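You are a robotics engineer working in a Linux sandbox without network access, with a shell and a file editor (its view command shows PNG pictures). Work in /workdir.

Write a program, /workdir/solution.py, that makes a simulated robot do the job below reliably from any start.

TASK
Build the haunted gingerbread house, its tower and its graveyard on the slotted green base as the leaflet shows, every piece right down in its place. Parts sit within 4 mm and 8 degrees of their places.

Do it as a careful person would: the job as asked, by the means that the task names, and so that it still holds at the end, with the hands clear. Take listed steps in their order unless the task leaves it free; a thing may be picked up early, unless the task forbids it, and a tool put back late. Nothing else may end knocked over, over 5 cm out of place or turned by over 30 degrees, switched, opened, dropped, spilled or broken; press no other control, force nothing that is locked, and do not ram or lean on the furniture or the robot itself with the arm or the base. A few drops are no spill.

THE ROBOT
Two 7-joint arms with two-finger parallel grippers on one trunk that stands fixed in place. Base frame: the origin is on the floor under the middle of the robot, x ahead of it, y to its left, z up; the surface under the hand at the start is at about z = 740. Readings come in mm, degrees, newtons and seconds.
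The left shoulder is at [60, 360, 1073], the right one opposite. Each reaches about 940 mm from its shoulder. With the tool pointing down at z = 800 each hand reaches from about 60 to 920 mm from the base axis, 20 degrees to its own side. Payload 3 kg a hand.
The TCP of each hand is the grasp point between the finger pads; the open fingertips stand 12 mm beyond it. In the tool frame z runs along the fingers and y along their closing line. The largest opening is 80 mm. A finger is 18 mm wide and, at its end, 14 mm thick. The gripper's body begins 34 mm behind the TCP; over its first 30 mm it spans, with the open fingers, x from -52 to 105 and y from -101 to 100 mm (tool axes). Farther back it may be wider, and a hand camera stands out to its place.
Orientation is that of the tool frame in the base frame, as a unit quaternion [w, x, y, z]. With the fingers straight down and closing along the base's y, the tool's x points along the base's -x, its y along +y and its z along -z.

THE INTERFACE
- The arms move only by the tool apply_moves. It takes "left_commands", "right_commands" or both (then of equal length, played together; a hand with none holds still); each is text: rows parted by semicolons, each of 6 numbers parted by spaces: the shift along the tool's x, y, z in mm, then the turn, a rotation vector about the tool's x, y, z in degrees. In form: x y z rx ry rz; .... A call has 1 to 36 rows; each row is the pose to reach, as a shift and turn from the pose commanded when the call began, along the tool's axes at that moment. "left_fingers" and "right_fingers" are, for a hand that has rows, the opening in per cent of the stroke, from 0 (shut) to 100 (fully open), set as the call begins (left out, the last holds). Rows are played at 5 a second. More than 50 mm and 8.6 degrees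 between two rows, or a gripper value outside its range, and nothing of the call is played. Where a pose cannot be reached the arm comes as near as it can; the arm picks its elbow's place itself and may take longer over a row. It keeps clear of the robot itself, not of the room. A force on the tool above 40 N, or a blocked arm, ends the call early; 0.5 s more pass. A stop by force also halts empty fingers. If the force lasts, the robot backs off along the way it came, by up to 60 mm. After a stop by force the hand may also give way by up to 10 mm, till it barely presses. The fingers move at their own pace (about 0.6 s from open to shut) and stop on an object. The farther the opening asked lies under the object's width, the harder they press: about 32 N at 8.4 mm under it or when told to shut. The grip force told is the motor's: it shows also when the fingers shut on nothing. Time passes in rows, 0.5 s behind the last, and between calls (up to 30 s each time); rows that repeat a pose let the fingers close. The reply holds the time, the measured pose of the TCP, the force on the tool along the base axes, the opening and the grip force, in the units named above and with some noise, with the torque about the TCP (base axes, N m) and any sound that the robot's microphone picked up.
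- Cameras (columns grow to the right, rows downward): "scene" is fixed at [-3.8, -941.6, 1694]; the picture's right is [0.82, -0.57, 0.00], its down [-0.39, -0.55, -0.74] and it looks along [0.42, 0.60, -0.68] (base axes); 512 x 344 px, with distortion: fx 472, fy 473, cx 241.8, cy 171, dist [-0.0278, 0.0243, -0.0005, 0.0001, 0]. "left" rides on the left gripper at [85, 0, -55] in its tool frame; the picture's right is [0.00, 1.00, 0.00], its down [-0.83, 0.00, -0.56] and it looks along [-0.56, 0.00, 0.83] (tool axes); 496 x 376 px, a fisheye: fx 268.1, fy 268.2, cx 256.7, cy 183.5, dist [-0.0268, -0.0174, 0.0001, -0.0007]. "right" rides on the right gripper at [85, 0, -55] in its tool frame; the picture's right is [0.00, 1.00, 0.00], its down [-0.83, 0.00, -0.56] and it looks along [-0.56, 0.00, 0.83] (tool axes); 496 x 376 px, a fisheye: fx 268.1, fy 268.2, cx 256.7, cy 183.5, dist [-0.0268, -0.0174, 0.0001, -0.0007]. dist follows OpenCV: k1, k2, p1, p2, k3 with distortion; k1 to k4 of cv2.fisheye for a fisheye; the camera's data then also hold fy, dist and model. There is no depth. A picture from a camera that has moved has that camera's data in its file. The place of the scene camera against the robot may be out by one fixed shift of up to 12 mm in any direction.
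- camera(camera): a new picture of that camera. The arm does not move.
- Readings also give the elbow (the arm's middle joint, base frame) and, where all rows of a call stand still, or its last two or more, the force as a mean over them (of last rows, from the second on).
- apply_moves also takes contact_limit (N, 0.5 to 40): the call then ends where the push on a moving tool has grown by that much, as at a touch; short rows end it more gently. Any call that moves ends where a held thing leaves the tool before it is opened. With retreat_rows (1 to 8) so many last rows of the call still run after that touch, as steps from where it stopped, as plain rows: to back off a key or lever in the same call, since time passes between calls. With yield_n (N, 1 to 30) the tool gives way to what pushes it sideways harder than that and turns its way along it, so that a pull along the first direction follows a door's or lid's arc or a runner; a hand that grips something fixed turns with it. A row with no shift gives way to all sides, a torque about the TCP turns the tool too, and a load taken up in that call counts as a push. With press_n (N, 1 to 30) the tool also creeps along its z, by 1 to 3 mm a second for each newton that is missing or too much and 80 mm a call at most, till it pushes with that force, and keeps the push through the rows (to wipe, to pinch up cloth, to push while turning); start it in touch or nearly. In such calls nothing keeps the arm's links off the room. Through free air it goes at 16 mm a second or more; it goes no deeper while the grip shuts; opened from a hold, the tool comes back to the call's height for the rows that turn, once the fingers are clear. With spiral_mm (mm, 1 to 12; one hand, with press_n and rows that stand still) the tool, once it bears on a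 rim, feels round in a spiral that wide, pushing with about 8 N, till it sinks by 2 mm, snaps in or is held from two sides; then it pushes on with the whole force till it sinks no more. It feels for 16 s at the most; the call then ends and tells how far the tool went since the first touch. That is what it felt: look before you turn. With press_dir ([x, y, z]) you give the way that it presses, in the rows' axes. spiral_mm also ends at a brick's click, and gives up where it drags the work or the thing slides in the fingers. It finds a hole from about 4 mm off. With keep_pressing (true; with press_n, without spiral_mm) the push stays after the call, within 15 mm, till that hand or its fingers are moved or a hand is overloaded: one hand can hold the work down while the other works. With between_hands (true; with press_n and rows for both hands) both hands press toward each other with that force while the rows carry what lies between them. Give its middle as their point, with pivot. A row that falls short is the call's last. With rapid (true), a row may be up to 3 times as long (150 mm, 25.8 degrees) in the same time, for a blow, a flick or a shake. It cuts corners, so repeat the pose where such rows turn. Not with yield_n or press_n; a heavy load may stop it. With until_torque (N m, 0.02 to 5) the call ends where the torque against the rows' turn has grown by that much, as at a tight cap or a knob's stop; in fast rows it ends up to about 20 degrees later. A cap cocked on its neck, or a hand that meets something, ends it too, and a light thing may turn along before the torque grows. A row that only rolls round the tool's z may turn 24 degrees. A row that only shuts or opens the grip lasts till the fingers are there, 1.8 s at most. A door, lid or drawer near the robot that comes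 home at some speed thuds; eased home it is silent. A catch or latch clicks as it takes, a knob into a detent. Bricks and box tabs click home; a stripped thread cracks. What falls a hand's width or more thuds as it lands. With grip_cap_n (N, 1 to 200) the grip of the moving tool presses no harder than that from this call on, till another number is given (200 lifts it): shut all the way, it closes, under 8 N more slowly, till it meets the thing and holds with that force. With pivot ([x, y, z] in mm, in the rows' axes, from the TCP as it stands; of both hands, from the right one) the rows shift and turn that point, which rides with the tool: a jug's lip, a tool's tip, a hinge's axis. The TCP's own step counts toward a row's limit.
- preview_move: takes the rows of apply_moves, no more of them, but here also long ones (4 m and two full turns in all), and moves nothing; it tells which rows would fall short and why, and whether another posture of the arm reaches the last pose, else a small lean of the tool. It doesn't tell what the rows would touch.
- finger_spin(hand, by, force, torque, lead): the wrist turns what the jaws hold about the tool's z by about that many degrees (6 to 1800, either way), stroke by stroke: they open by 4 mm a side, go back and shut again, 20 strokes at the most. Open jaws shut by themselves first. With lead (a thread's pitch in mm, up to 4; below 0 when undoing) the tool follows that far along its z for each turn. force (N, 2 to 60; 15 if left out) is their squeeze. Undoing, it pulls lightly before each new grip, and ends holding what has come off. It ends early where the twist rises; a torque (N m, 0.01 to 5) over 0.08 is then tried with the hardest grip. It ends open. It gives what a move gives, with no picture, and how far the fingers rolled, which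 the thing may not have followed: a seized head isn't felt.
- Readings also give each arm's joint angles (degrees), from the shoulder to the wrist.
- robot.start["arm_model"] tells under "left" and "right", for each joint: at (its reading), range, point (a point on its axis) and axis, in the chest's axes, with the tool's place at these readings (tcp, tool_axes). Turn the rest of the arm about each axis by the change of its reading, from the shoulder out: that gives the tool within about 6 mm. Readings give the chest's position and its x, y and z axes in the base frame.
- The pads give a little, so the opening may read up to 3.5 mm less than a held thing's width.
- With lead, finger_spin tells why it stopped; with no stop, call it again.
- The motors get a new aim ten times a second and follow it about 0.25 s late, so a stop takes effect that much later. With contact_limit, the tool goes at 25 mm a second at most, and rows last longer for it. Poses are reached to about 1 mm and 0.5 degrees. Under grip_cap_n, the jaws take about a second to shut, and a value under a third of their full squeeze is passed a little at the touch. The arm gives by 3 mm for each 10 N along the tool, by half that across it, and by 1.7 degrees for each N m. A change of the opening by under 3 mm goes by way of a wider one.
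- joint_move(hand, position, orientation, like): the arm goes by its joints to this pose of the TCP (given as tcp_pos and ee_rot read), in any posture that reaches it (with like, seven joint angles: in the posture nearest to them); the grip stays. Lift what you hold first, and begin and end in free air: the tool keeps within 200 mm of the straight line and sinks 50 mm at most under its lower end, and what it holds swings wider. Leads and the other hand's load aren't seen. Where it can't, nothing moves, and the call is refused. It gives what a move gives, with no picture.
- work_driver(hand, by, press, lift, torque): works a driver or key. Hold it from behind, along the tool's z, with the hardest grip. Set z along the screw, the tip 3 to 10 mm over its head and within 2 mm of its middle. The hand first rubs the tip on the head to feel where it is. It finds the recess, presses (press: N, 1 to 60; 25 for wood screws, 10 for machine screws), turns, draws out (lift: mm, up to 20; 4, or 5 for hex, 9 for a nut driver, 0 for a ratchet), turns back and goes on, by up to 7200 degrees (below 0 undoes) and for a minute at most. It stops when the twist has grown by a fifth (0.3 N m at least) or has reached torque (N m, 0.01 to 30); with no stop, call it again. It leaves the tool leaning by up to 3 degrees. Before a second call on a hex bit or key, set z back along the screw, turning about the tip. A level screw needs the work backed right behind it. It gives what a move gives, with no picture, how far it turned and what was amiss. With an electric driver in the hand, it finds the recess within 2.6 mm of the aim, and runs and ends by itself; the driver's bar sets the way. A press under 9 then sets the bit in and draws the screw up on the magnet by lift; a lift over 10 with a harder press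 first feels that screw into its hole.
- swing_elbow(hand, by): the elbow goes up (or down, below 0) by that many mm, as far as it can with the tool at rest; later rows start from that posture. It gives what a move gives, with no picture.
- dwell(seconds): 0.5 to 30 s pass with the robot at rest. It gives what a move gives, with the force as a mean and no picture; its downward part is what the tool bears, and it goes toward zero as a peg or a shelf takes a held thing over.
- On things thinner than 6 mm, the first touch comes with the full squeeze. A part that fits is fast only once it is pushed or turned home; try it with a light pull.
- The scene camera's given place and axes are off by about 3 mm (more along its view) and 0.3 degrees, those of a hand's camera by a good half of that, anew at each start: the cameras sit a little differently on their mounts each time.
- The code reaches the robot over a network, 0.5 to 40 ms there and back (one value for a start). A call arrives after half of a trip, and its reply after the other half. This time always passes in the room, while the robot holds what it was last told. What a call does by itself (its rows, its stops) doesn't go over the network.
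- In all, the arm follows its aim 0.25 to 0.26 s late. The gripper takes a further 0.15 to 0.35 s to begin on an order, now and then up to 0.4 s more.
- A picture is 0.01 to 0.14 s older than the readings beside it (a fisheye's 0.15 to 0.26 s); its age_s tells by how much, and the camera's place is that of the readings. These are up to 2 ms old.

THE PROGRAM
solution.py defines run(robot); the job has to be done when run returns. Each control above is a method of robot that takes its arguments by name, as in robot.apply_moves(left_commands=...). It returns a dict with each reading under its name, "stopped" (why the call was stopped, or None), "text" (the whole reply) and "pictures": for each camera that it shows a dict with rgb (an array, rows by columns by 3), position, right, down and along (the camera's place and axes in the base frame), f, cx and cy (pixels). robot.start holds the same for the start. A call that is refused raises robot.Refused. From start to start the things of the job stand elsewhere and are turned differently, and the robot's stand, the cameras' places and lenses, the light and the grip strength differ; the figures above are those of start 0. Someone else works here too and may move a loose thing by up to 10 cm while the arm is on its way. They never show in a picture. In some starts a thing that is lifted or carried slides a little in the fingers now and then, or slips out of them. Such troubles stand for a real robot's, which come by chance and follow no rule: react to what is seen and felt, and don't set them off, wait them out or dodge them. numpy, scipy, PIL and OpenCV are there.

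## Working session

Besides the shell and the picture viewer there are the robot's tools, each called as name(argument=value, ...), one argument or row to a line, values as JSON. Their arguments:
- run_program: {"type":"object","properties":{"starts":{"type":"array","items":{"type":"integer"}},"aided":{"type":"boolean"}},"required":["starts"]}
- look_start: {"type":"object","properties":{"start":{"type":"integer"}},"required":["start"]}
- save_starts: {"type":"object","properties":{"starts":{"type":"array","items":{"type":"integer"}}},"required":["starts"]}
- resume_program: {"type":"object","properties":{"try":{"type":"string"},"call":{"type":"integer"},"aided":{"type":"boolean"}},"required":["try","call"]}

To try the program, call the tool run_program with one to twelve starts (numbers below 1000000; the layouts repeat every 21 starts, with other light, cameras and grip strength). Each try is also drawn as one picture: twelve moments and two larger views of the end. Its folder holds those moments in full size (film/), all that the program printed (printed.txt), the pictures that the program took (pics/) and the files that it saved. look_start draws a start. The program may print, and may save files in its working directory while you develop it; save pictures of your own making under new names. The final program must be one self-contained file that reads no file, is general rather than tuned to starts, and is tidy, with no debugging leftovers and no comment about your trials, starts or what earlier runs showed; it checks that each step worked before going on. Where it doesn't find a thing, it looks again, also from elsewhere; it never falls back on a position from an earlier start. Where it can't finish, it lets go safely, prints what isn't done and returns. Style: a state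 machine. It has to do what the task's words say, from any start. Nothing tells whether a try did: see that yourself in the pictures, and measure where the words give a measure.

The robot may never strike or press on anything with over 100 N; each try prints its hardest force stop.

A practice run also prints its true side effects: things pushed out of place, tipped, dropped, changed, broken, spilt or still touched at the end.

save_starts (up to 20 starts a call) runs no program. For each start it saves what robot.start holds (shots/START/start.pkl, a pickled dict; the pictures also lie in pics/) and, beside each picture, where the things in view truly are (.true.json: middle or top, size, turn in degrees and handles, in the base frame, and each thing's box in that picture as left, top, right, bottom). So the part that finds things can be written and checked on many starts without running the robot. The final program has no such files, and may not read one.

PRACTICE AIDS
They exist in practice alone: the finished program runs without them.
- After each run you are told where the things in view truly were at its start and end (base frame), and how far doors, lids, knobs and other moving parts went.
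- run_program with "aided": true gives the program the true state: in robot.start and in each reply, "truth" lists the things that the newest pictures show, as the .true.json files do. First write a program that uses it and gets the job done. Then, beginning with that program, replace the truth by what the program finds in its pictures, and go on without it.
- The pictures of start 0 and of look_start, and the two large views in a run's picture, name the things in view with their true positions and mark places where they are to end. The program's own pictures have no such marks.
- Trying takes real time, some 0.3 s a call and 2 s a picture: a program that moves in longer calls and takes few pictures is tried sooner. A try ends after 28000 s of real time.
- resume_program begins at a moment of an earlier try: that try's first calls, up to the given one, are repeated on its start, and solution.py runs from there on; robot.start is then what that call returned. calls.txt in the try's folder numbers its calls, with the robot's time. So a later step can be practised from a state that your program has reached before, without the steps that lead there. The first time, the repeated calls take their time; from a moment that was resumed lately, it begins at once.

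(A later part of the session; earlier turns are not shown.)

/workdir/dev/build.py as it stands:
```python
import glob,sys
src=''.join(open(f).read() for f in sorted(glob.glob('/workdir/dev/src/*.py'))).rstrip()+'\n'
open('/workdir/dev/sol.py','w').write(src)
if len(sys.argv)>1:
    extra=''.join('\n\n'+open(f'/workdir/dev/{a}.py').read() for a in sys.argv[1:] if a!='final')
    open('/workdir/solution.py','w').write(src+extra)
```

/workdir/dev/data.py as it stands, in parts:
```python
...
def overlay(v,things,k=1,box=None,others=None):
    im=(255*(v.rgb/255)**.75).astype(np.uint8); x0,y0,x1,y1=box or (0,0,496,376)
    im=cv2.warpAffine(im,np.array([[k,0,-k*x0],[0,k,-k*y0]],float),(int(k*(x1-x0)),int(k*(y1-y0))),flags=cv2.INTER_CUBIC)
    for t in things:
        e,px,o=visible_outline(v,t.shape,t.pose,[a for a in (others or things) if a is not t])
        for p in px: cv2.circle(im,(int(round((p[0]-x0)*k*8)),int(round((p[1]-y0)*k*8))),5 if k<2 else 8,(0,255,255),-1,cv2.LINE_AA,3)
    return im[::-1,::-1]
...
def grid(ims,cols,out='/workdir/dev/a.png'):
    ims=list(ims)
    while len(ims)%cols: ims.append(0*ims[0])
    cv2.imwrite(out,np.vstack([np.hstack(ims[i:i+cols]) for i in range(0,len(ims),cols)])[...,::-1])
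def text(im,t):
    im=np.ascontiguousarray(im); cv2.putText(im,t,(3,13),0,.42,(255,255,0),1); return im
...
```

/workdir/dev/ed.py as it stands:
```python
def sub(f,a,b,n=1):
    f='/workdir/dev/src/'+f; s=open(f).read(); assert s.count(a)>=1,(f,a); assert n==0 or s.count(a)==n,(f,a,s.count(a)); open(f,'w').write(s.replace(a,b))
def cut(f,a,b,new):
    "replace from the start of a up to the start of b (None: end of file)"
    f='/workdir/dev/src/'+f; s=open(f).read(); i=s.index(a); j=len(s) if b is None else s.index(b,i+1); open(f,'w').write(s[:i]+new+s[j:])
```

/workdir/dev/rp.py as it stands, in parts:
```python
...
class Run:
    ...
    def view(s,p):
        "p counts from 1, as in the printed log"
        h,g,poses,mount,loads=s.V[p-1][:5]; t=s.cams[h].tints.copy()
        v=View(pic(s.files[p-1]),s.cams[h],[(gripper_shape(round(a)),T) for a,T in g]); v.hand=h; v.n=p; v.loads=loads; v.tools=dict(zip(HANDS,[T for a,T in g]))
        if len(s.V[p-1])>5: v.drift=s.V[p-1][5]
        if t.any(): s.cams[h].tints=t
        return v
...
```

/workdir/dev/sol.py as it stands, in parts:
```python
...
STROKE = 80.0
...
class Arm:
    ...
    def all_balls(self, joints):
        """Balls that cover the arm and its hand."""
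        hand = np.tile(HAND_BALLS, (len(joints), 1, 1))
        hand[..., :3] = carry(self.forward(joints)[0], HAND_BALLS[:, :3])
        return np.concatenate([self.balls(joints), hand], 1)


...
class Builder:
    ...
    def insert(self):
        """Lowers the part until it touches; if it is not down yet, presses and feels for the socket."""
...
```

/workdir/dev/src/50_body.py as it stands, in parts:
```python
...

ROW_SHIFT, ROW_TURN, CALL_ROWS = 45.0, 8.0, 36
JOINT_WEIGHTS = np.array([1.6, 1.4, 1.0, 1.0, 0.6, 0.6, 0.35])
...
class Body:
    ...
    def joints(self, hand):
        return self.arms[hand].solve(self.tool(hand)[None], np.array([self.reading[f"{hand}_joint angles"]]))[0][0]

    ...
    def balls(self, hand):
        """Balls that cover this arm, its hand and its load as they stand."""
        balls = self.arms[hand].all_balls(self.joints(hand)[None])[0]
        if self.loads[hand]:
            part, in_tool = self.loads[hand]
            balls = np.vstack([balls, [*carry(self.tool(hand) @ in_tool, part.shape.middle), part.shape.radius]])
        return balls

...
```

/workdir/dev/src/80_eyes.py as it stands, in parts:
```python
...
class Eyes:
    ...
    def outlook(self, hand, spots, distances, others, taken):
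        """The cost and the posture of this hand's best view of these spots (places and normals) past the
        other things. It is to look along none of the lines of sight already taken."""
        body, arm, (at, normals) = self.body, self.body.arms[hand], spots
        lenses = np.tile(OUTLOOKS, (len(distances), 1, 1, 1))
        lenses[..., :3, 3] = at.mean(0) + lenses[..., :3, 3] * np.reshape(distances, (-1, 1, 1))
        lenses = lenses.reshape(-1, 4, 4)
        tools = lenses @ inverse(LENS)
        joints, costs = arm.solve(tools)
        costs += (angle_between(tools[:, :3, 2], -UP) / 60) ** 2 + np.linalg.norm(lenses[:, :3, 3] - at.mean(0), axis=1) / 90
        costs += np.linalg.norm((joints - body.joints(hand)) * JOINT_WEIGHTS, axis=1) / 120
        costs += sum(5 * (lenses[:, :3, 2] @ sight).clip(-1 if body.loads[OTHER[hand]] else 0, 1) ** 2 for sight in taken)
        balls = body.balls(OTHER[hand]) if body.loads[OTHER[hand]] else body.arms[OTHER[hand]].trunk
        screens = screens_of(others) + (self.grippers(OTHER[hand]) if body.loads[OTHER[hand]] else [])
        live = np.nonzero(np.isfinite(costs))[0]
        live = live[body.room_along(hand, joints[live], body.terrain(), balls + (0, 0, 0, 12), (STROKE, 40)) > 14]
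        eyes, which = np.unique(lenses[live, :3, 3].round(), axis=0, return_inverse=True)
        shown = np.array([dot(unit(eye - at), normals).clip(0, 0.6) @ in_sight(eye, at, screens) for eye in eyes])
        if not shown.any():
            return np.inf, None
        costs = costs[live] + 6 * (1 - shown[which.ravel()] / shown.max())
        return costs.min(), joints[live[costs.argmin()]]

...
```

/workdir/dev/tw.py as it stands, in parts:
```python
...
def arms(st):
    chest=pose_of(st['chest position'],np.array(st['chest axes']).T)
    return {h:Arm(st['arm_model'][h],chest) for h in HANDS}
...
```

```bash
cd /workdir/dev; export OMP_NUM_THREADS=1; cat > /tmp/e5.py <<'EOF'
import sys; sys.path.insert(0,'/workdir/dev')
from ed import *
sub('50_body.py','''        """Balls that cover this arm, its hand and its load as they stand."""
        balls = self.arms[hand].all_balls(self.joints(hand)[None])[0]
''','''        """Balls that cover this arm, with the berth that the robot gives it, and its load as they stand."""
        balls = self.arms[hand].all_balls(self.joints(hand)[None])[0] + (0, 0, 0, BERTH)
''')
sub('50_body.py','ROW_SHIFT, ROW_TURN, CALL_ROWS = 45.0, 8.0, 36','ROW_SHIFT, ROW_TURN, CALL_ROWS, BERTH = 45.0, 8.0, 36, 42.0')
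sub('80_eyes.py','balls + (0, 0, 0, 12), (STROKE, 40)','balls, (STROKE, 40)')
EOF
python /tmp/e5.py; cd ../runs; grep -v "follow_ground\|stop: stopped in row . (.* hand): the force on the tool changed" 016_start74/dbg.txt | cut -c1-130 | awk '/\] survey/{s++} {print}' | grep -v "confirm .* True\|lift\|find_ground" | sed -n '16,175p'
```

```text
[141s c63 p20 cpu51.8] survey
[141s c63 p20 cpu1.4] plan side wall left cost 0.2 w61 lean 0 -> base side wall step 2
[170s c72 p21 cpu0.3] pick
    measure_load side wall p23 True [-0.5, 0.6, -0.6, 1.6, -0.1, -0.6] e0.58 n1142  
[184s c79 p23 cpu2.2] carry
    release [0.1, -0.8, -1.1, -0.3, 0.2, 0.3] F [0.2, 0.1, -0.3] gap 60.5 lean 2
[195s c87 p23 cpu0.0] insert
    measure_seat side wall p25 True [0.3, 0.5, 0.8, 0.2, -0.0, -0.4] e0.73 n1095 w0.92 
[196s c90 p25 cpu0.5] check
[196s c90 p25 cpu1.2] plan side wall left cost 1.1 w7 lean 30 -> base side wall step 2
[208s c97 p26 cpu0.6] pick
    measure_load side wall p28 True [-3.7, 0.1, 0.5, 0.3, 0.6, 0.0] e0.48 n944  
[218s c103 p28 cpu2.8] carry
    release [-0.0, -0.7, 0.6, -0.3, 0.0, -0.1] F [-0.3, 0.4, -0.9] gap 6.1 lean 31
[228s c111 p28 cpu0.0] insert
    measure_seat side wall p30 True [-0.2, 0.2, -0.6, 0.2, -0.1, 0.0] e0.65 n875 w0.81 
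[229s c114 p30 cpu0.5] check
[229s c114 p30 cpu1.1] plan window gable left cost 0.0 w7 lean 0 -> base window gable step 2
[242s c122 p31 cpu0.4] pick
[248s c125 p31 cpu0.8] carry
!! carry: the right arm was stopped on its way: the arm fell short
[250s c126 p31 cpu0.0] recover
[251s c128 p31 cpu0.5] carry
!! carry: the right arm was stopped on its way: the arm fell short
[252s c129 p31 cpu0.0] recover
[254s c131 p31 cpu0.5] carry
!! carry: the right arm was stopped on its way: the arm fell short
[255s c132 p31 cpu0.0] recover
    measure_load window gable p33 True [-0.1, -0.5, -0.2, -0.1, 0.0, -0.0] e0.47 n1346  
[262s c137 p33 cpu2.0] carry
    release [0.1, 0.2, 0.3, 0.0, -0.1, -0.0] F [0.9, 1.4, -0.5] gap 6.5 lean 0
[272s c144 p33 cpu0.0] insert
    measure_seat window gable p35 True [-0.3, -0.8, -0.2, -0.4, 0.0, -0.0] e0.52 n1286 w0.84 
[273s c147 p35 cpu0.5] check
[273s c147 p35 cpu0.9] plan window gable left cost 0.0 w7 lean 0 -> base window gable step 2
[280s c153 p36 cpu0.2] pick
    measure_load window gable p38 True [-0.4, -0.7, -0.1, -0.1, 0.1, 0.0] e0.59 n1247  
[293s c160 p38 cpu2.0] carry
    release [0.6, 0.2, 0.1, -0.1, 0.2, -0.0] F [0.0, 0.3, -0.4] gap 6.7 lean 0
[303s c168 p38 cpu0.0] insert
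    measure_seat window gable p40 True [-0.0, -0.1, -0.0, 0.1, 0.0, 0.0] e0.77 n898 w0.94 
[304s c171 p40 cpu0.4] check
[304s c171 p40 cpu0.9] plan door gable left cost 0.0 w7 lean 0 -> base door gable step 3
[313s c178 p41 cpu0.2] pick
    measure_load door gable p43 True [-0.2, -0.6, -0.2, -0.0, -0.3, 0.1] e0.61 n1200  
[330s c186 p43 cpu2.1] carry
    release [-0.2, 0.4, 0.4, -0.2, -0.1, -0.3] F [-0.2, -0.8, 0.6] gap 6.6 lean 0
[341s c194 p43 cpu0.0] insert
    measure_seat door gable p45 True [0.2, 0.9, -0.4, 0.9, 0.1, 0.5] e0.72 n878 w0.90 
[342s c197 p45 cpu0.4] check
[342s c197 p45 cpu0.6] plan roof right cost 0.0 w22 lean 0 -> base roof step 4
[353s c206 p46 cpu0.2] pick
    measure_load roof p48 True [0.7, 0.5, -0.3, -0.0, -0.2, -0.1] e0.25 n1039  
[373s c214 p48 cpu2.2] carry
    release [0.7, -0.5, 0.6, -0.1, -0.1, -0.1] F [-0.3, 0.8, -0.1] gap 21.9 lean 1
[383s c222 p48 cpu0.0] insert
    measure_seat roof p50 True [0.0, 1.3, -0.5, -1.4, 0.3, -0.2] e0.64 n983 w0.80 
[384s c225 p50 cpu0.4] check
[384s c225 p50 cpu0.0] plan
    search wide drum p60 True ([462.5, -83.8, 772.0], 90, False) e0.74 n725 w1.12 faced 52.4
    search wide drum p61 True ([463.0, -84.3, 774.1], 92, False) e0.56 n884 w0.92 faced 47.8
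[463s c261 p61 cpu17.3] survey
[463s c261 p61 cpu1.1] plan wide drum right cost 2.3 w40 lean 48 -> base wide drum step 5
[476s c267 p62 cpu0.3] pick
    measure_load wide drum p64 True [0.0, -0.3, -0.1, 0.6, 0.2, 1.8] e0.70 n602  faced 47.5
[494s c273 p64 cpu5.5] carry
    release [-0.3, 0.0, -0.0, -0.2, -0.0, -0.1] F [0.6, -0.2, 0.8] gap 38.9 lean 46
[504s c281 p64 cpu0.0] insert
    measure_seat wide drum p66 True [0.1, 0.4, 0.2, 0.3, -0.2, -2.9] e0.58 n489 w1.00 faced 47.8
[505s c284 p66 cpu0.5] check
[505s c284 p66 cpu2.6] plan slim drum right cost 0.0 w32 lean 0 -> wide drum slim drum step 5
[522s c291 p67 cpu0.7] pick
    measure_load slim drum p69 True [-0.8, -0.2, -1.1, 0.3, 0.2, 0.0] e0.32 n418  faced 49.8
[539s c298 p69 cpu2.3] carry
    release [-0.4, -0.2, -0.2, 0.1, -0.1, -0.2] F [-0.4, -0.5, 1.6] gap 31.0 lean 0
[550s c306 p69 cpu0.0] insert
    measure_seat slim drum p71 True [0.5, 0.1, 0.0, 0.3, 0.1, 0.2] e0.62 n417 w1.00 faced 50.8
[551s c309 p71 cpu0.6] check
[551s c309 p71 cpu1.5] plan spire right cost 0.3 w42 lean 15 -> slim drum spire step 6
[565s c318 p72 cpu0.4] pick
    measure_load spire p74 True [-1.2, -0.5, -1.4, 0.3, 3.1, -0.1] e0.31 n447  
[580s c325 p74 cpu2.1] carry
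    release [0.1, 0.4, 0.5, 0.1, 0.3, 0.0] F [-0.1, -0.1, -0.6] gap 40.5 lean 13
[590s c333 p74 cpu0.0] insert
    measure_seat spire p76 True [0.7, -0.1, -0.4, -0.7, 0.1, -0.0] e0.67 n404 w0.85 
[592s c336 p76 cpu0.4] check
[592s c336 p76 cpu0.8] plan chimney left cost 0.0 w22 lean 0 -> roof chimney step 6
[606s c343 p77 cpu0.4] pick
[617s c346 p77 cpu0.8] carry
!! carry: the right arm was stopped on its way: the arm fell short
[618s c347 p77 cpu0.0] recover
[620s c349 p77 cpu0.4] carry
!! carry: the right arm was stopped on its way: the arm fell short
[621s c350 p77 cpu0.0] recover
    measure_load chimney p79 True [0.0, -1.9, 0.5, -7.8, 0.7, 0.1] e0.78 n352  
[625s c355 p79 cpu1.2] carry
      stop: None F [-0.4, -3.2, 8.1] spiral [[0.6, 1.7, 0.2]]
      stop: None F [-0.4, -3.5, 9.0] press []
    release [-1.4, -2.2, 2.5, -0.0, 0.2, 0.1] F [-0.4, -3.5, 9.0] gap 20.9 lean 8
[653s c365 p79 cpu0.0] insert
    measure_seat chimney p81 True [0.8, 2.4, -1.9, -0.2, -0.3, -0.2] e0.81 n319 w1.03 
[654s c368 p81 cpu0.5] check
[654s c368 p81 cpu1.6] plan pumpkin right cost 3.0 w29 lean 45 -> base pumpkin step 7
[666s c375 p82 cpu0.2] pick
    measure_load pumpkin p84 True [-0.3, 3.0, 0.4, 17.3, 0.2, -0.0] e0.28 n204  faced 1.8
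[690s c384 p84 cpu2.9] carry
    measure_load pumpkin p86 True [0.1, -2.9, 1.5, -15.9, 0.0, -0.1] e0.37 n248  faced 1.3
[697s c389 p86 cpu2.1] carry
    measure_load pumpkin p88 True [-0.0, -0.1, -0.6, -0.8, -0.1, -0.0] e0.76 n229  faced 1.3
[703s c394 p88 cpu1.4] carry
    release [0.5, -0.3, -0.3, 0.2, -0.0, 0.3] F [0.3, 0.1, -0.1] gap 27.8 lean 45
[712s c402 p88 cpu0.0] insert
    measure_seat pumpkin p90 True [-0.3, -0.3, 0.3, -0.0, 0.0, -0.3] e0.77 n262 w1.08 faced 1.3
[714s c405 p90 cpu0.4] check
[714s c405 p90 cpu8.0] plan ghost left cost 4.2 w25 lean 0 -> bench slim drum step 0
[731s c413 p91 cpu0.3] pick
    measure_load ghost p93 True [1.3, 1.1, -1.6, 1.6, -1.0, 0.0] e0.38 n328  faced 2.3
[761s c423 p93 cpu3.1] carry
    release [-0.4, -0.8, -0.0, -0.2, -0.0, 0.2] F [-1.1, -0.9, -0.1] gap 23.5 lean 2
[771s c431 p93 cpu0.0] insert
    measure_seat ghost p95 True [0.5, 0.6, 0.1, 0.2, 0.0, -0.2] e0.64 n286 w0.99 faced 2.3
[772s c434 p95 cpu0.4] check
[772s c434 p95 cpu2.1] plan ghost right cost 0.8 w27 lean 30 -> base ghost step 7
[795s c444 p96 cpu0.7] pick
    measure_load ghost p98 True [1.3, 1.4, 0.7, -0.1, -0.7, -0.0] e0.77 n224  faced 2.3
[812s c451 p98 cpu2.6] carry
    release [0.1, -0.0, 0.4, 0.2, 0.1, -0.2] F [0.0, 0.3, 0.7] gap 24.5 lean 29
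[822s c459 p98 cpu0.0] insert
    measure_seat ghost p100 True [-0.5, -0.6, -0.3, 0.2, 0.0, 0.2] e0.74 n231 w1.04 faced 2.3
[835s c468 p102 cpu2.8] check
[835s c468 p102 cpu1.8] plan ghost left cost 1.0 w27 lean 30 -> base ghost step 7
[853s c477 p103 cpu0.4] pick
    measure_load ghost p105 True [-0.1, 0.3, 0.5, 0.2, -0.7, 0.1] e0.44 n332  faced 2.0
[865s c483 p105 cpu1.9] carry
    release [-0.3, 0.3, 0.4, -0.2, -0.1, -0.1] F [1.0, 0.5, 0.3] gap 25.7 lean 30
[875s c491 p105 cpu0.0] insert
    measure_seat ghost p107 True [0.3, -0.1, -0.0, 0.1, 0.1, 0.1] e0.59 n307 w0.77 faced 2.0
[890s c501 p109 cpu2.7] check
[890s c501 p109 cpu0.7] plan tree left cost 0.0 w7 lean 0 -> base tree step 7
[900s c508 p110 cpu0.2] pick
    measure_load tree p112 True [-0.9, 0.3, 0.2, 0.0, 0.1, 0.0] e0.46 n820  
[925s c517 p112 cpu2.2] carry
    release [-0.9, 0.4, -0.8, -0.4, 0.1, 0.1] F [1.0, -0.2, 2.0] gap 6.9 lean 0
[934s c523 p112 cpu0.0] insert
    measure_seat tree p114 True [1.2, 0.4, 0.8, 0.6, 0.1, -0.2] e0.77 n759 w1.00 
[935s c526 p114 cpu0.6] check
[935s c526 p114 cpu2.7] plan gravestone left cost 1.7 w28 lean 28 -> base gravestone step 8
[952s c529 p114 cpu0.9] pick
!! pick: the left arm was stopped on its way: the arm fell short
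[953s c530 p114 cpu0.0] recover
[1008s c562 p124 cpu10.2] survey
[1008s c562 p124 cpu2.3] plan gravestone left cost 1.7 w28 lean 28 -> base gravestone step 8
[1008s c562 p124 cpu0.0] pick
!! pick: no free way for the left arm
[1016s c563 p124 cpu0.0] recover
[1070s c595 p134 cpu11.9] survey
[1070s c595 p134 cpu2.8] plan gravestone left cost 1.7 w28 lean 28 -> base gravestone step 8
[1070s c595 p134 cpu0.0] pick
!! pick: no free way for the left arm
[1081s c596 p134 cpu0.0] recover
```

```bash
cd /workdir/runs; grep "search\|confirm wide" 016_start74/dbg.txt | head -16 | cut -c1-130; cat > /workdir/dev/dg.sh <<'EOF'
#!/bin/bash
# dg.sh folder from_time to_time : condensed log
awk -v a=$2 -v b=$3 '{buf=buf $0 "\n"} /^\[[0-9]+s/{t=substr($1,2)+0; if(t>=a&&t<=b) printf "%s",buf; buf=""}' /workdir/runs/$1/dbg.txt | grep -v "follow_ground .* True\|stop: stopped in row . (.* hand): the force on the tool changed\|\] lift\|find_ground .* True" | sed 's/-0\.0,/0,/g; s/ 0\.0,/ 0,/g; s/, /,/g; s/^ *//; s/ cpu[0-9.]*//; s/stopped in row/row/' | cut -c1-${4:-135}
EOF
chmod +x /workdir/dev/dg.sh; /workdir/dev/dg.sh 016_start71 690 950 | grep -v "confirm.*True" | head -50
```

```text
    search roof p12 True ([677.1, -204.6, 752.5], 0, False) e0.73 n896 w1.01 
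    search spire p12 True ([659.3, -314.2, 761.5], 0, False) e0.77 n326 w0.96 
    search wide drum p12 True ([426.7, -26.3, 761.5], 0, False) e0.74 n704 w1.10 faced 40.2
    search slim drum p12 True ([428.9, 81.8, 761.5], 0, False) e0.74 n613 w1.08 faced 39.4
    search chimney p12 True ([388.6, -180.7, 749.6], 0, False) e0.43 n294 w0.61 
    search pumpkin p12 True ([518.8, -207.4, 764.3], 0, True) e0.87 n288 w1.20 faced 1.4
    search ghost p12 True ([722.7, 51.0, 761.5], 0, False) e0.60 n439 w0.80 
    search roof p13 True ([676.8, -204.4, 752.3], 0, False) e0.81 n1363 w1.11 
    search spire p14 True ([659.7, -313.8, 761.5], 0, False) e0.75 n498 w0.99 
    search wide drum p15 False None e0.52 n897 w0.42 
    search wide drum p15 False None e0.24 n352 w0.16 
    search slim drum p16 True ([429.1, 81.6, 761.5], 0, False) e0.72 n730 w1.10 faced 56.3
    search chimney p17 True ([390.4, -181.8, 749.5], 0, False) e0.73 n501 w0.92 
    search pumpkin p18 True ([519.1, -207.7, 764.4], 0, True) e0.77 n374 w1.16 faced 2.2
    search ghost p19 True ([722.7, 51.1, 761.5], 0, False) e0.69 n571 w0.97 
    search wide drum p60 True ([462.5, -83.8, 772.0], 90, False) e0.74 n725 w1.12 faced 52.4
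[699s c392 p90] pick
measure_load pumpkin p92 True [-0.3,0.4,-0.6,0,0.1,-0.0] e0.77 n211  faced 1.4
[715s c399 p92] carry
release [0.6,-0.4,0.7,-0.2,-0.1,0.3] F [0.1,0.9,-0.4] gap 28.1 lean 45
[725s c407 p92] insert
measure_seat pumpkin p94 True [-0.9,0.7,-0.7,0.1,0.1,-0.3] e0.82 n239 w1.12 faced 1.4
[726s c410 p94] check
[726s c410 p94] plan
[807s c445 p104] survey
[807s c445 p104] plan
[878s c477 p114] survey
[878s c477 p114] plan
[950s c509 p124] survey
[950s c509 p124] plan
[950s c509 p124] finish
```

```bash
cd /workdir/runs; /workdir/dev/dg.sh 016_start72 130 520 | head -120
```

```text
confirm window gable p11 True [-0.1,-0.2,0.1,-0.4,0.1,-0.1] e0.56 n2571 w0.83 
confirm door gable p11 True [-0.4,-0.3,0.1,-0.5,-0.1,0.3] e0.55 n2405 w0.81 
confirm side wall p11 True [-0.3,-0.2,0,-0.2,0,-0.2] e0.57 n961 w0.82 
confirm side wall p11 True [-0.3,-0.2,-0.1,-0.4,0,-0.1] e0.52 n1546 w0.72 
confirm tree p11 True [-0.2,-0.4,-0.6,0,-0.2,-0.2] e0.81 n683 w1.01 
confirm fence p11 True [-0.3,0,0.1,0,0,0.1] e0.70 n488 w0.82 
confirm fence p11 True [-0.2,-0.1,0.1,0,0,0.2] e0.65 n515 w0.89 
confirm gravestone p11 True [-0.1,0.1,0,0,0,-0.2] e0.86 n286 w0.90 
confirm gravestone p11 True [0.0,0.1,0,0,0,0.0] e0.85 n220 w0.89 
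confirm gravestone p11 True [0.1,0.1,0,-0.1,0,0.0] e0.82 n169 w0.83 
search roof p11 True ([847.1,-301.6,752.3],0,False) e0.80 n982 w1.10 
search spire p11 True ([571.0,-269.5,761.5],0,False) e0.77 n433 w0.98 
search wide drum p11 True ([862.8,49.8,761.5],0,False) e0.82 n674 w1.19 faced 50.1
search slim drum p11 True ([600.9,-95.7,761.5],0,False) e0.80 n534 w1.09 faced 38.3
search chimney p11 True ([735.6,-468.8,749.7],0,False) e0.73 n338 w0.90 
search pumpkin p11 True ([579.8,-169.7,761.5],0,False) e0.84 n367 w1.13 faced 1.9
search ghost p11 True ([815.4,-418.1,761.6],0,False) e0.68 n293 w0.86 
search roof p12 True ([846.8,-301.3,752.3],0,False) e0.83 n1386 w1.12 
search spire p13 True ([571.2,-269.7,761.5],0,False) e0.70 n575 w0.92 
search wide drum p14 True ([862.9,49.8,761.5],0,False) e0.81 n774 w1.20 faced 60.9
search slim drum p15 True ([600.9,-95.7,761.5],0,False) e0.76 n699 w1.07 faced 56.7
search chimney p16 True ([735.7,-468.2,750.3],0,False) e0.77 n574 w1.00 
search pumpkin p17 True ([579.9,-169.5,761.6],0,False) e0.74 n469 w1.04 faced 2.0
search ghost p18 True ([814.8,-416.8,761.7],0,False) e0.68 n439 w0.94 
confirm ghost p19 True [-0.1,-0.1,-0.1,0,0,93.0] e0.65 n348 w0.92 
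confirm ghost p20 True [-0.1,-0.1,-0.1,0,0,7.5] e0.61 n463 w0.97 faced 1.0
confirm ghost p21 True [-0.1,-0.1,0,0,0,3.0] e0.62 n626 w0.97 faced 1.9
[142s c65 p21] survey
[142s c65 p21] plan side wall right cost 0.5 w61 lean 20 -> base side wall step 2
confirm side wall p22 True [-0.5,0.8,-1.0,-1.2,-0.1,0.4] e0.84 n797 w0.99 
[174s c73 p22] pick
measure_load side wall p24 True [0.8,-0.3,0.6,0.3,0.6,-0.4] e0.43 n1181  
[184s c79 p24] carry
release [0.5,0,-0.8,0.1,-0.1,-0.1] F [0.2,1.4,5.0] gap 60.5 lean 20
[194s c86 p24] insert
measure_seat side wall p26 True [0,-0.1,0.3,-0.5,0,0.7] e0.72 n1105 w0.89 
[196s c89 p26] check
[196s c89 p26] plan side wall left cost 1.4 w7 lean 30 -> base side wall step 2
confirm side wall p27 True [-0.1,-1.4,-0.1,-1.4,-0.1,-0.1] e0.88 n701 w1.23 
[210s c96 p27] pick
stop: row 16 (left hand): the held thing left the tool; the comma F [-0.5,-0.4,0.6]  []
sound [('heard','thud')]
[219s c99 p27] carry
!! carry: the left arm was stopped on its way: row 16 (left hand): the held thing left the tool; the commanded pose is now the measured
[222s c101 p27] recover
search side wall p29 False None e0.29 n542 w0.38 
[238s c108 p29] find
confirm roof p39 True [-0.3,-0.8,0.3,0.3,-0.1,0.0] e0.79 n1526 w1.11 
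confirm spire p39 True [-0.1,-0.1,0,0.1,0,-0.0] e0.75 n538 w0.98 
confirm wide drum p39 True [0.1,-0.2,0,0,0,-0.0] e0.76 n933 w1.13 faced 76.6
confirm slim drum p39 True [0.1,-0.1,0,0,0,-0.0] e0.74 n787 w1.04 faced 51.4
confirm chimney p39 False [0.0,0,0,0,0,-0.0] e0.04 n315 w-0.15 
confirm pumpkin p39 True [-0.1,-0.4,-0.1,0,0,-0.0] e0.88 n433 w1.16 faced 2.2
confirm window gable p39 True [-0.3,-0.3,0.1,0,-0.1,-0.0] e0.53 n2550 w0.79 
confirm door gable p39 True [-0.2,-0.2,0.1,0.1,0,-0.2] e0.58 n2543 w0.83 
confirm side wall p39 False [0.0,0,0,0,0,-0.0] e0.03 n881 w-0.05 
confirm tree p39 True [-0.2,-0.1,-0.7,-0.3,0,-0.5] e0.81 n981 w1.02 
confirm fence p39 True [-0.7,-0.2,0,0.2,-0.1,-0.1] e0.61 n520 w0.72 
confirm fence p39 True [-0.3,0,0,0,-0.1,-0.2] e0.79 n1349 w1.07 
confirm gravestone p39 True [0.1,-0.2,-0.1,-0.1,0,0.3] e0.82 n390 w0.91 
confirm gravestone p39 True [0.2,-0.3,-0.1,-0.1,0,0.3] e0.79 n325 w0.87 
confirm gravestone p39 True [0.4,-0.2,0,0.2,0,0.3] e0.75 n239 w0.84 
confirm ghost p39 True [-1.7,0.4,0,0,0,0.0] e0.65 n268 w0.82 faced 1.9
search chimney p39 True ([665.9,-457.1,749.6],0,False) e0.70 n318 w0.84 
search side wall p39 True ([776.9,446.0,749.5],0,False) e0.27 n769 w0.45 
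search chimney p40 True ([665.9,-456.5,750.1],0,False) e0.77 n553 w0.99 
search side wall p41 True ([773.3,447.3,749.5],0,False) e0.26 n1392 w0.46 
[322s c147 p41] survey
[322s c147 p41] plan side wall left cost 0.0 w7 lean 0 -> base side wall step 2
confirm side wall p42 True [0.3,-4.3,0,0.5,0.1,9.4] e0.40 n816 w0.49 
[344s c154 p42] pick
measure_load side wall p44 True [-0.4,0,-6.3,0,-0.5,0.0] e0.55 n861  
[356s c160 p44] carry
stop: None F [-1.1,0.9,5.2] press []
release [0.2,0.6,3.9,-0.2,-0.2,-0.0] F [-1.1,0.9,5.2] gap 6.5 lean 0
[367s c169 p44] insert
measure_seat side wall p46 True [0.1,-1.1,-4.0,-0.9,0.1,0.5] e0.62 n946 w0.85 
[368s c172 p46] check
[368s c172 p46] plan window gable left cost 1.1 w7 lean 30 -> base window gable step 2
confirm window gable p47 True [0.1,0.1,-0.1,0.4,0,0.0] e0.72 n598 w1.06 
[380s c180 p47] pick
measure_load window gable p49 True [0.2,-1.9,-0.2,-0.1,0,0.1] e0.36 n1263  
[389s c186 p49] carry
release [0.6,0.3,0.9,0.1,-0.2,-0.1] F [0.0,0.2,0.4] gap 6.2 lean 30
[400s c194 p49] insert
measure_seat window gable p51 True [-0.3,-0.6,-0.7,-0.4,0.5,-0.1] e0.57 n1053 w0.86 
[400s c197 p51] check
[400s c197 p51] plan door gable left cost 0.0 w7 lean 0 -> base door gable step 3
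confirm door gable p52 True [0.0,0.5,0,0,-0.1,-0.2] e0.63 n663 w1.01 
[420s c205 p52] pick
measure_load door gable p54 True [0,0,0.6,-0.1,-0.1,0.2] e0.59 n1245  
[432s c212 p54] carry
release [0.6,0.8,0.6,0.1,-0.3,0.0] F [-1.4,0,-0.2] gap 6.5 lean 1
[442s c220 p54] insert
measure_seat door gable p56 True [-0.3,0.2,-0.3,0.1,0.4,0.5] e0.65 n1094 w0.91 
[443s c223 p56] check
[443s c223 p56] plan roof right cost 0.1 w22 lean 10 -> base roof step 4
[445s c224 p56] pick
!! pick: the right arm was stopped on its way: the arm fell short
[446s c225 p56] recover
confirm roof p66 True [-0.2,0.1,-0.5,-0.1,0.4,-0.1] e0.79 n1502 w1.10 
confirm spire p66 True [-0.3,0.2,0,0,-0.1,0.0] e0.81 n402 w1.02 
confirm wide drum p66 True [0.1,0.5,0,0,0,-1.5] e0.74 n606 w1.07 faced 40.5
confirm slim drum p66 True [-0.1,0.2,0,0,0,-0.0] e0.76 n977 w1.10 faced 69.9
confirm chimney p66 True [-0.1,0.3,0.2,0.1,0,0.1] e0.75 n364 w0.88 
confirm pumpkin p66 True [0,0.3,0,0,0,0.0] e0.88 n524 w1.21 faced 2.7
confirm tree p66 True [0.3,0.2,-0.2,0.1,0.1,-0.3] e0.86 n915 w1.06 
confirm fence p66 True [-0.1,0.4,0,0.1,0.1,-0.2] e0.67 n584 w0.82 
confirm fence p66 True [-0.4,0,0.1,0,0,-0.0] e0.78 n1197 w1.04 
confirm gravestone p66 True [0.2,-0.1,-0.1,0.1,0,0.1] e0.83 n361 w0.92 
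confirm gravestone p66 True [-0.1,-0.2,0,0,0,0.3] e0.82 n279 w0.90 
confirm gravestone p66 True [-0.1,-0.2,0,-0.1,0,0.4] e0.82 n260 w0.92 
confirm ghost p66 True [0.6,-0.1,0.1,0,0,0.0] e0.59 n328 w0.80 faced 1.9
[508s c258 p66] survey
[508s c258 p66] plan roof right cost 0.1 w22 lean 10 -> base roof step 4
```

```bash
cd /workdir/dev; export OMP_NUM_THREADS=1; python build.py; python - <<'EOF'
from rp import *
R=Run(72)
ims=[]
for p in (28,29,41,42,44,46):
    v=R.view(p); ims.append(text(overlay(v,[],1),f'{p} {v.hand}'))
grid(ims,3)
EOF
```

```text
(no output)
```

View /workdir/dev/a.png

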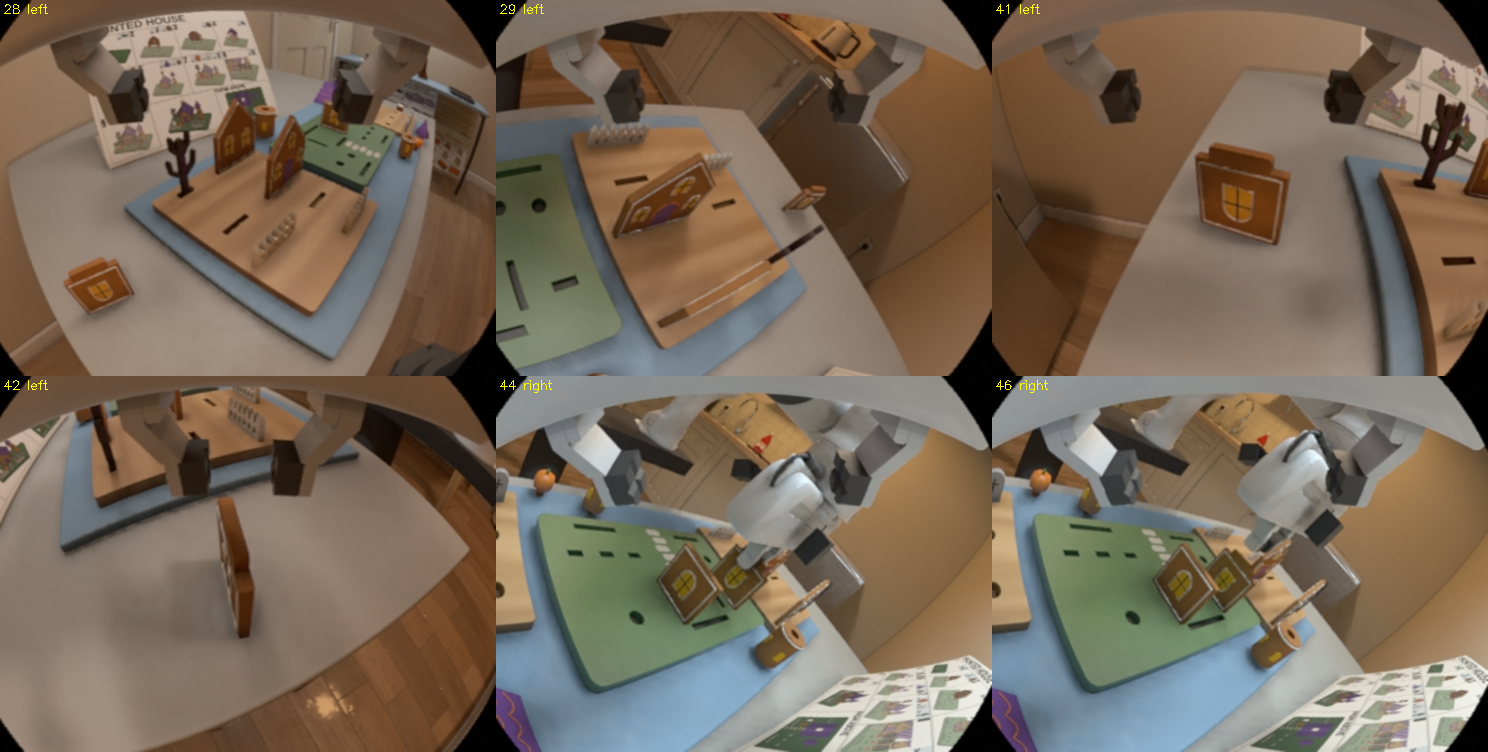

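```bash
cd /workdir/runs; /workdir/dev/dg.sh 016_start73 130 2000 120 | grep -v "^confirm.*True\|\] pick\|\] carry\|\] insert\|\] check\|\] recover" | sed -n '12,150p'
```

```text
search chimney p17 True ([460.6,-364.5,749.7],0,False) e0.71 n504 w0.94 
search pumpkin p18 True ([390.5,-171.6,749.8],0,False) e0.68 n408 w1.04 faced 2.5
search ghost p19 True ([437.0,-56.4,761.5],0,False) e0.70 n544 w1.09 faced 1.9
[131s c59 p19] survey
[131s c59 p19] plan side wall left cost 0.2 w61 lean 0 -> base side wall step 2
!! carry: the right arm was stopped on its way: the arm fell short
!! carry: the right arm was stopped on its way: the arm fell short
!! carry: the right arm was stopped on its way: the arm fell short
measure_load side wall p22 True [1.0,-0.9,0.9,-1.5,1.5,0.1] e0.40 n877  
stop: row 1 (left hand): it sank and bears again,or is held from F [0.4,0.8,0.3] spiral [[-2.5,0.3,-9.4]]
release [-0.6,-2.7,-0.8,0,0.2,0.2] F [0.4,0.8,0.3] gap 60.4 lean 2
measure_seat side wall p24 True [0.4,0.7,0.4,-0.3,-0.1,-0.6] e0.66 n971 w0.88 
[203s c93 p24] plan side wall left cost 0.2 w61 lean 0 -> base side wall step 2
measure_load side wall p27 True [-1.2,0.3,0.8,1.9,1.8,0.3] e0.77 n1201  
release [0.4,-0.7,-0.6,0.2,0.1,0.1] F [0.1,0.2,-0.2] gap 60.6 lean 2
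measure_seat side wall p29 True [0.3,1.0,0.4,-0.3,0,-0.5] e0.76 n1101 w0.98 
[240s c119 p29] plan side wall left cost 1.1 w7 lean 30 -> base side wall step 2
measure_load side wall p32 True [-1.3,1.2,0.1,1.1,-0.2,0.0] e0.77 n1091  
release [-0.3,0.4,0.1,0.1,-0.1,-0.1] F [0.3,0.4,-0.2] gap 6.7 lean 30
measure_seat side wall p34 True [-0.1,-0.6,-0.2,-0.2,0,0.3] e0.85 n1034 w1.01 
[280s c145 p34] plan window gable left cost 0.0 w7 lean 0 -> base window gable step 2
measure_load window gable p37 True [-1.0,0.5,-0.9,-0.2,0.1,0.1] e0.56 n1380  
release [-0.3,0.5,-0.3,0,0.2,-0.1] F [0.2,0.7,-0.5] gap 6.7 lean 0
measure_seat window gable p39 True [0.3,-0.2,0.2,-0.2,0.1,0.1] e0.68 n1092 w0.95 
[321s c171 p39] plan door gable left cost 0.0 w7 lean 1 -> base door gable step 3
measure_load door gable p42 True [0.0,0.1,0.4,-0.2,-0.6,0.1] e0.77 n1302  
release [-0.3,0.3,0.4,0.1,0,-0.3] F [0.0,0.6,0.2] gap 6.4 lean 1
measure_seat door gable p44 True [0.1,-0.9,-0.3,-0.5,0,-0.5] e0.78 n1068 w0.99 
[348s c194 p44] plan roof right cost 0.0 w22 lean 0 -> base roof step 4
measure_load roof p47 True [0.5,3.4,-0.7,-1.2,-0.4,0.3] e0.71 n917  
release [-0.4,0.8,1.4,0.1,0,0.0] F [0.2,0.7,-0.2] gap 21.8 lean 1
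measure_seat roof p49 True [0.7,-3.5,-1.2,0.1,0.1,-0.1] e0.80 n906 w0.98 
[397s c221 p49] plan wide drum right cost 0.2 w40 lean 15 -> base wide drum step 5
measure_load wide drum p52 True [-0.9,1.5,-0.7,-0.1,-0.2,-0.3] e0.50 n515  faced 24.2
stop: row 1 (right hand): it sank and bears again,or is held fro F [-0.1,-0.3,0.5] spiral [[-0.4,-3.7,-9.4]]
release [3.8,-0.2,0,0.1,-0.3,-0.4] F [-0.1,-0.3,0.5] gap 38.8 lean 15
measure_seat wide drum p54 True [-4.2,-0.2,0.1,-0.2,0.3,-1.1] e0.79 n534 w1.21 faced 55.1
[438s c245 p54] plan slim drum right cost 0.1 w32 lean 0 -> wide drum slim drum step 5
measure_load slim drum p57 True [1.0,-0.6,0.1,-1.6,-0.4,1.5] e0.39 n399  faced 24.6
release [0.6,-0.7,0.8,-0.1,-0.1,-0.5] F [0.5,-0.1,0.1] gap 31.0 lean 1
measure_seat slim drum p59 True [-1.0,0.1,-0.5,0.1,0.1,-1.0] e0.55 n406 w0.88 faced 46.3
[481s c271 p59] plan spire right cost 0.3 w42 lean 15 -> slim drum spire step 6
confirm slim drum p62 False [0.0,0,0,0,0,-0.0] e0.49 n185 w0.37 faced 46.3
!! carry: the slim drum is not in its place
confirm slim drum p64 False [0.0,0,0,0,0,0.0] e0.43 n188 w0.29 faced 46.3
!! carry: the slim drum is not in its place
confirm slim drum p66 False [0.0,0,0,0,0,0.0] e0.34 n196 w0.23 faced 46.3
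!! carry: the slim drum is not in its place
measure_load spire p68 True [0.6,-1.1,0,-2.1,0.8,0.0] e0.65 n373  
release [-0.5,1.0,0.9,0.3,0.2,0.1] F [0.2,0.4,-0.4] gap 40.5 lean 13
[540s c312 p68] plan slim drum right cost 0.0 w32 lean 0 -> wide drum slim drum step 5
measure_load slim drum p71 True [1.2,-2.0,1.1,-3.8,-0.8,0.1] e0.34 n392  faced 24.5
stop: row 1 (right hand): it sank and bears again,or is held fro F [0.2,0.4,0.6] spiral [[0.0,-2.6,-8.2]]
release [0.2,-3.1,1.2,-0.9,-0.2,-0.5] F [0.2,0.4,0.6] gap 31.2 lean 3
measure_seat slim drum p73 True [-0.1,1.8,-1.2,1.4,0.1,-1.0] e0.55 n413 w0.97 faced 51.1
[582s c337 p73] plan spire right cost 0.3 w42 lean 15 -> slim drum spire step 6
confirm spire p74 False [0.0,0,0,0,0,-0.0] e0.12 n275 w-0.08 
search spire p76 True ([602.5,-448.8,749.5],0,False) e0.87 n228 w0.98 
search spire p77 True ([602.3,-448.5,749.5],0,False) e0.63 n430 w0.85 
[608s c349 p77] find
[608s c349 p77] plan spire right cost 0.3 w42 lean 15 -> slim drum spire step 6
measure_load spire p80 True [-1.5,-0.6,-2.8,-0.4,4.0,-0.0] e0.64 n390  
release [0.8,1.7,0.2,-0.1,-0.2,-0.5] F [0.3,0.4,0.4] gap 40.4 lean 11
measure_seat spire p82 True [0.4,-0.7,-0.1,-0.5,0.7,0.5] e0.60 n404 w0.76 
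[648s c374 p82] plan chimney left cost 0.3 w22 lean 20 -> roof chimney step 6
measure_load chimney p85 True [0.7,-1.7,-0.1,-0.4,-0.3,-0.9] e0.93 n432  
release [0.2,0.2,0.9,0.2,-0.1,-0.1] F [0.2,0,0.9] gap 21.2 lean 20
measure_seat chimney p87 True [-2.1,0.3,0.1,-0.2,-0.3,0.6] e0.82 n330 w0.86 
[690s c399 p87] plan pumpkin right cost 2.9 w29 lean 45 -> base pumpkin step 7
measure_load pumpkin p90 True [-0.3,0.5,0.2,0.4,0.6,0.0] e0.32 n245  faced 1.6
release [-0.5,0.5,0.9,0.1,-0.1,0.2] F [0.2,0.5,0.5] gap 27.7 lean 45
measure_seat pumpkin p92 True [0.4,-0.1,-0.8,-0.2,0.1,-0.2] e0.80 n258 w1.10 faced 1.3
[726s c424 p92] plan ghost left cost 1.2 w26 lean 30 -> base ghost step 7
measure_load ghost p95 True [2.2,-1.1,-1.1,-0.9,-1.4,-0.0] e0.78 n236  faced 1.9
release [-0.9,0.5,0.2,0,0.2,0.1] F [0.2,0,0.1] gap 23.5 lean 28
measure_seat ghost p97 True [0.5,-0.4,-0.2,-0.1,-0.1,-0.1] e0.81 n234 w1.05 faced 1.9
[786s c455 p98] plan tree left cost 0.0 w7 lean 0 -> base tree step 7
measure_load tree p101 True [-2.6,-0.2,0.2,0.1,0.1,0.1] e0.80 n827  
release [0,-0.6,-0.5,-0.1,-0.2,-0.1] F [-0.8,-0.1,0.2] gap 6.9 lean 0
measure_seat tree p103 True [0.6,1.4,0.2,0.9,0.2,0.1] e0.78 n780 w1.03 
[824s c482 p103] plan gravestone left cost 1.7 w28 lean 28 -> base gravestone step 8
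!! carry: the left arm was stopped on its way: the arm fell short
!! carry: the left arm was stopped on its way: the arm fell short
!! carry: the left arm was stopped on its way: the arm fell short
!! carry: no free way for the left arm
!! carry: no free way for the left arm
!! carry: no free way for the left arm
release [-3.0,0.5,10.2,0.7,-0.3,0.3] F [-0.7,-0.1,0.2] gap 25.1 lean 29
[866s c504 p104] find
!! find: the left arm was stopped on its way: the arm fell short
[869s c506 p104] survey
!! survey: the left arm was stopped on its way: the arm fell short
confirm gravestone p114 False [0.0,0,0,0,0,0.0] e0.22 n337 w0.06 
search gravestone p114 True ([448.3,-243.4,769.3],99,False) e0.60 n324 w0.79 
search gravestone p115 True ([448.3,-242.8,769.2],89,False) e0.39 n472 w0.55 
[941s c542 p115] survey
[941s c542 p115] plan gravestone left cost 2.1 w28 lean 28 -> base gravestone step 8
measure_load gravestone p118 True [-0.1,-0.7,-0.3,-0.7,0.2,0.2] e0.36 n361  
stop: row 1 (left hand): it sank and bears again,or is held from F [0.8,0.4,1.8] spiral [[2.1,-5.3,-9.7]]
release [5.7,2.7,-2.2,0.3,0.8,0.4] F [0.8,0.4,1.8] gap 25.1 lean 29
measure_seat gravestone p120 True [-5.4,-2.8,2.3,-0.4,-0.8,-0.3] e0.77 n225 w0.79 
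[996s c568 p120] plan gravestone right cost 7.6 w7 lean 60 -> base gravestone step 8
measure_load gravestone p123 True [0.2,0.5,0.2,0,-0.2,-0.0] e0.82 n202  
release [0.1,-0.5,0.2,0,-0.1,0.1] F [-1.0,-0.7,0.6] gap 6.5 lean 60
measure_seat gravestone p125 True [-0.1,0.6,-0.2,0.5,0.1,-0.2] e0.82 n259 w0.77 
[1054s c594 p125] plan gravestone left cost 6.2 w26 lean 59 -> bench gravestone step 0
!! pick: the left arm was stopped on its way: the arm fell short
[1140s c631 p135] survey
[1140s c631 p135] plan gravestone left cost 7.3 w26 lean 54 -> bench tree step 0
!! pick: the fingers met something at the gravestone
search gravestone p138 True ([449.1,-247.1,768.1],94,False) e0.38 n206 w0.46 
search gravestone p139 False None e0.28 n371 w0.45 
search gravestone p139 True ([488.1,-555.6,743.6],90,False) e0.54 n118 w0.56 
search gravestone p140 False None e0.21 n303 w0.19 
search gravestone p140 True ([441.4,-246.5,769.8],100,False) e0.34 n431 w0.49 
search gravestone p141 True ([444.1,-245.0,768.8],98,False) e0.47 n612 w0.70 
[1192s c654 p141] find
[1192s c654 p141] plan gravestone left cost 10.5 w27 lean 36 -> bench gravestone step 0
[1203s c657 p142] plan gravestone left cost 12.2 w26 lean 26 -> bench gravestone step 0
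[1214s c660 p143] plan gravestone left cost 10.6 w26 lean 25 -> bench gravestone step 0
measure_load gravestone p146 True [-1.4,1.0,2.3,10.3,0.3,-0.5] e0.51 n341  
measure_load gravestone p148 True [1.0,-1.0,1.4,-2.4,-0.6,0.6] e0.27 n243  
release [0.3,1.8,-0.1,0.2,-0.3,0.2] F [-0.4,-0.5,0.7] gap 25.1 lean 18
[1281s c690 p148] plan gravestone left cost 10.5 w26 lean 25 -> bench gravestone step 0
[1291s c693 p149] plan gravestone left cost 10.7 w26 lean 26 -> bench gravestone step 0
measure_load gravestone p152 True [-1.2,1.5,1.9,7.6,0.6,0.4] e0.80 n278  
measure_load gravestone p154 True [0.7,-3.1,-7.7,-6.1,-0.5,-0.1] e0.31 n234  
measure_load gravestone p156 True [-0.9,2.3,8.1,6.3,0.1,0.2] e0.37 n340  
measure_load gravestone p158 True [1.0,-2.4,-6.7,-6.7,-0.6,-0.1] e0.33 n243  
measure_load gravestone p160 True [-0.9,1.1,6.9,6.0,0.7,0.4] e0.83 n291  
measure_load gravestone p162 True [1.1,0.5,0.3,1.4,-0.9,0.4] e0.33 n235  
release [-0.7,0,-0.1,0.1,0.2,-0.0] F [0.0,1.0,-0.1] gap 25.1 lean 18
[1414s c745 p162] plan gravestone left cost 11.0 w26 lean 26 -> bench gravestone step 0
measure_load gravestone p165 True [-1.7,1.3,2.7,7.4,1.3,0.6] e0.78 n283  
measure_load gravestone p167 True [1.2,0.1,0.4,1.7,-0.7,0.6] e0.31 n236  
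release [0.3,0.4,1.1,0.1,-0.2,0.2] F [-0.7,0.1,-0.2] gap 25.1 lean 17
[1471s c772 p167] plan gravestone left cost 10.7 w26 lean 26 -> bench gravestone step 0
measure_load gravestone p170 True [-1.1,0.8,1.9,7.9,0.4,0.5] e0.40 n299  
measure_load gravestone p172 True [0.8,-2.7,-4.9,3.5,-0.8,0.2] e0.34 n234  
```

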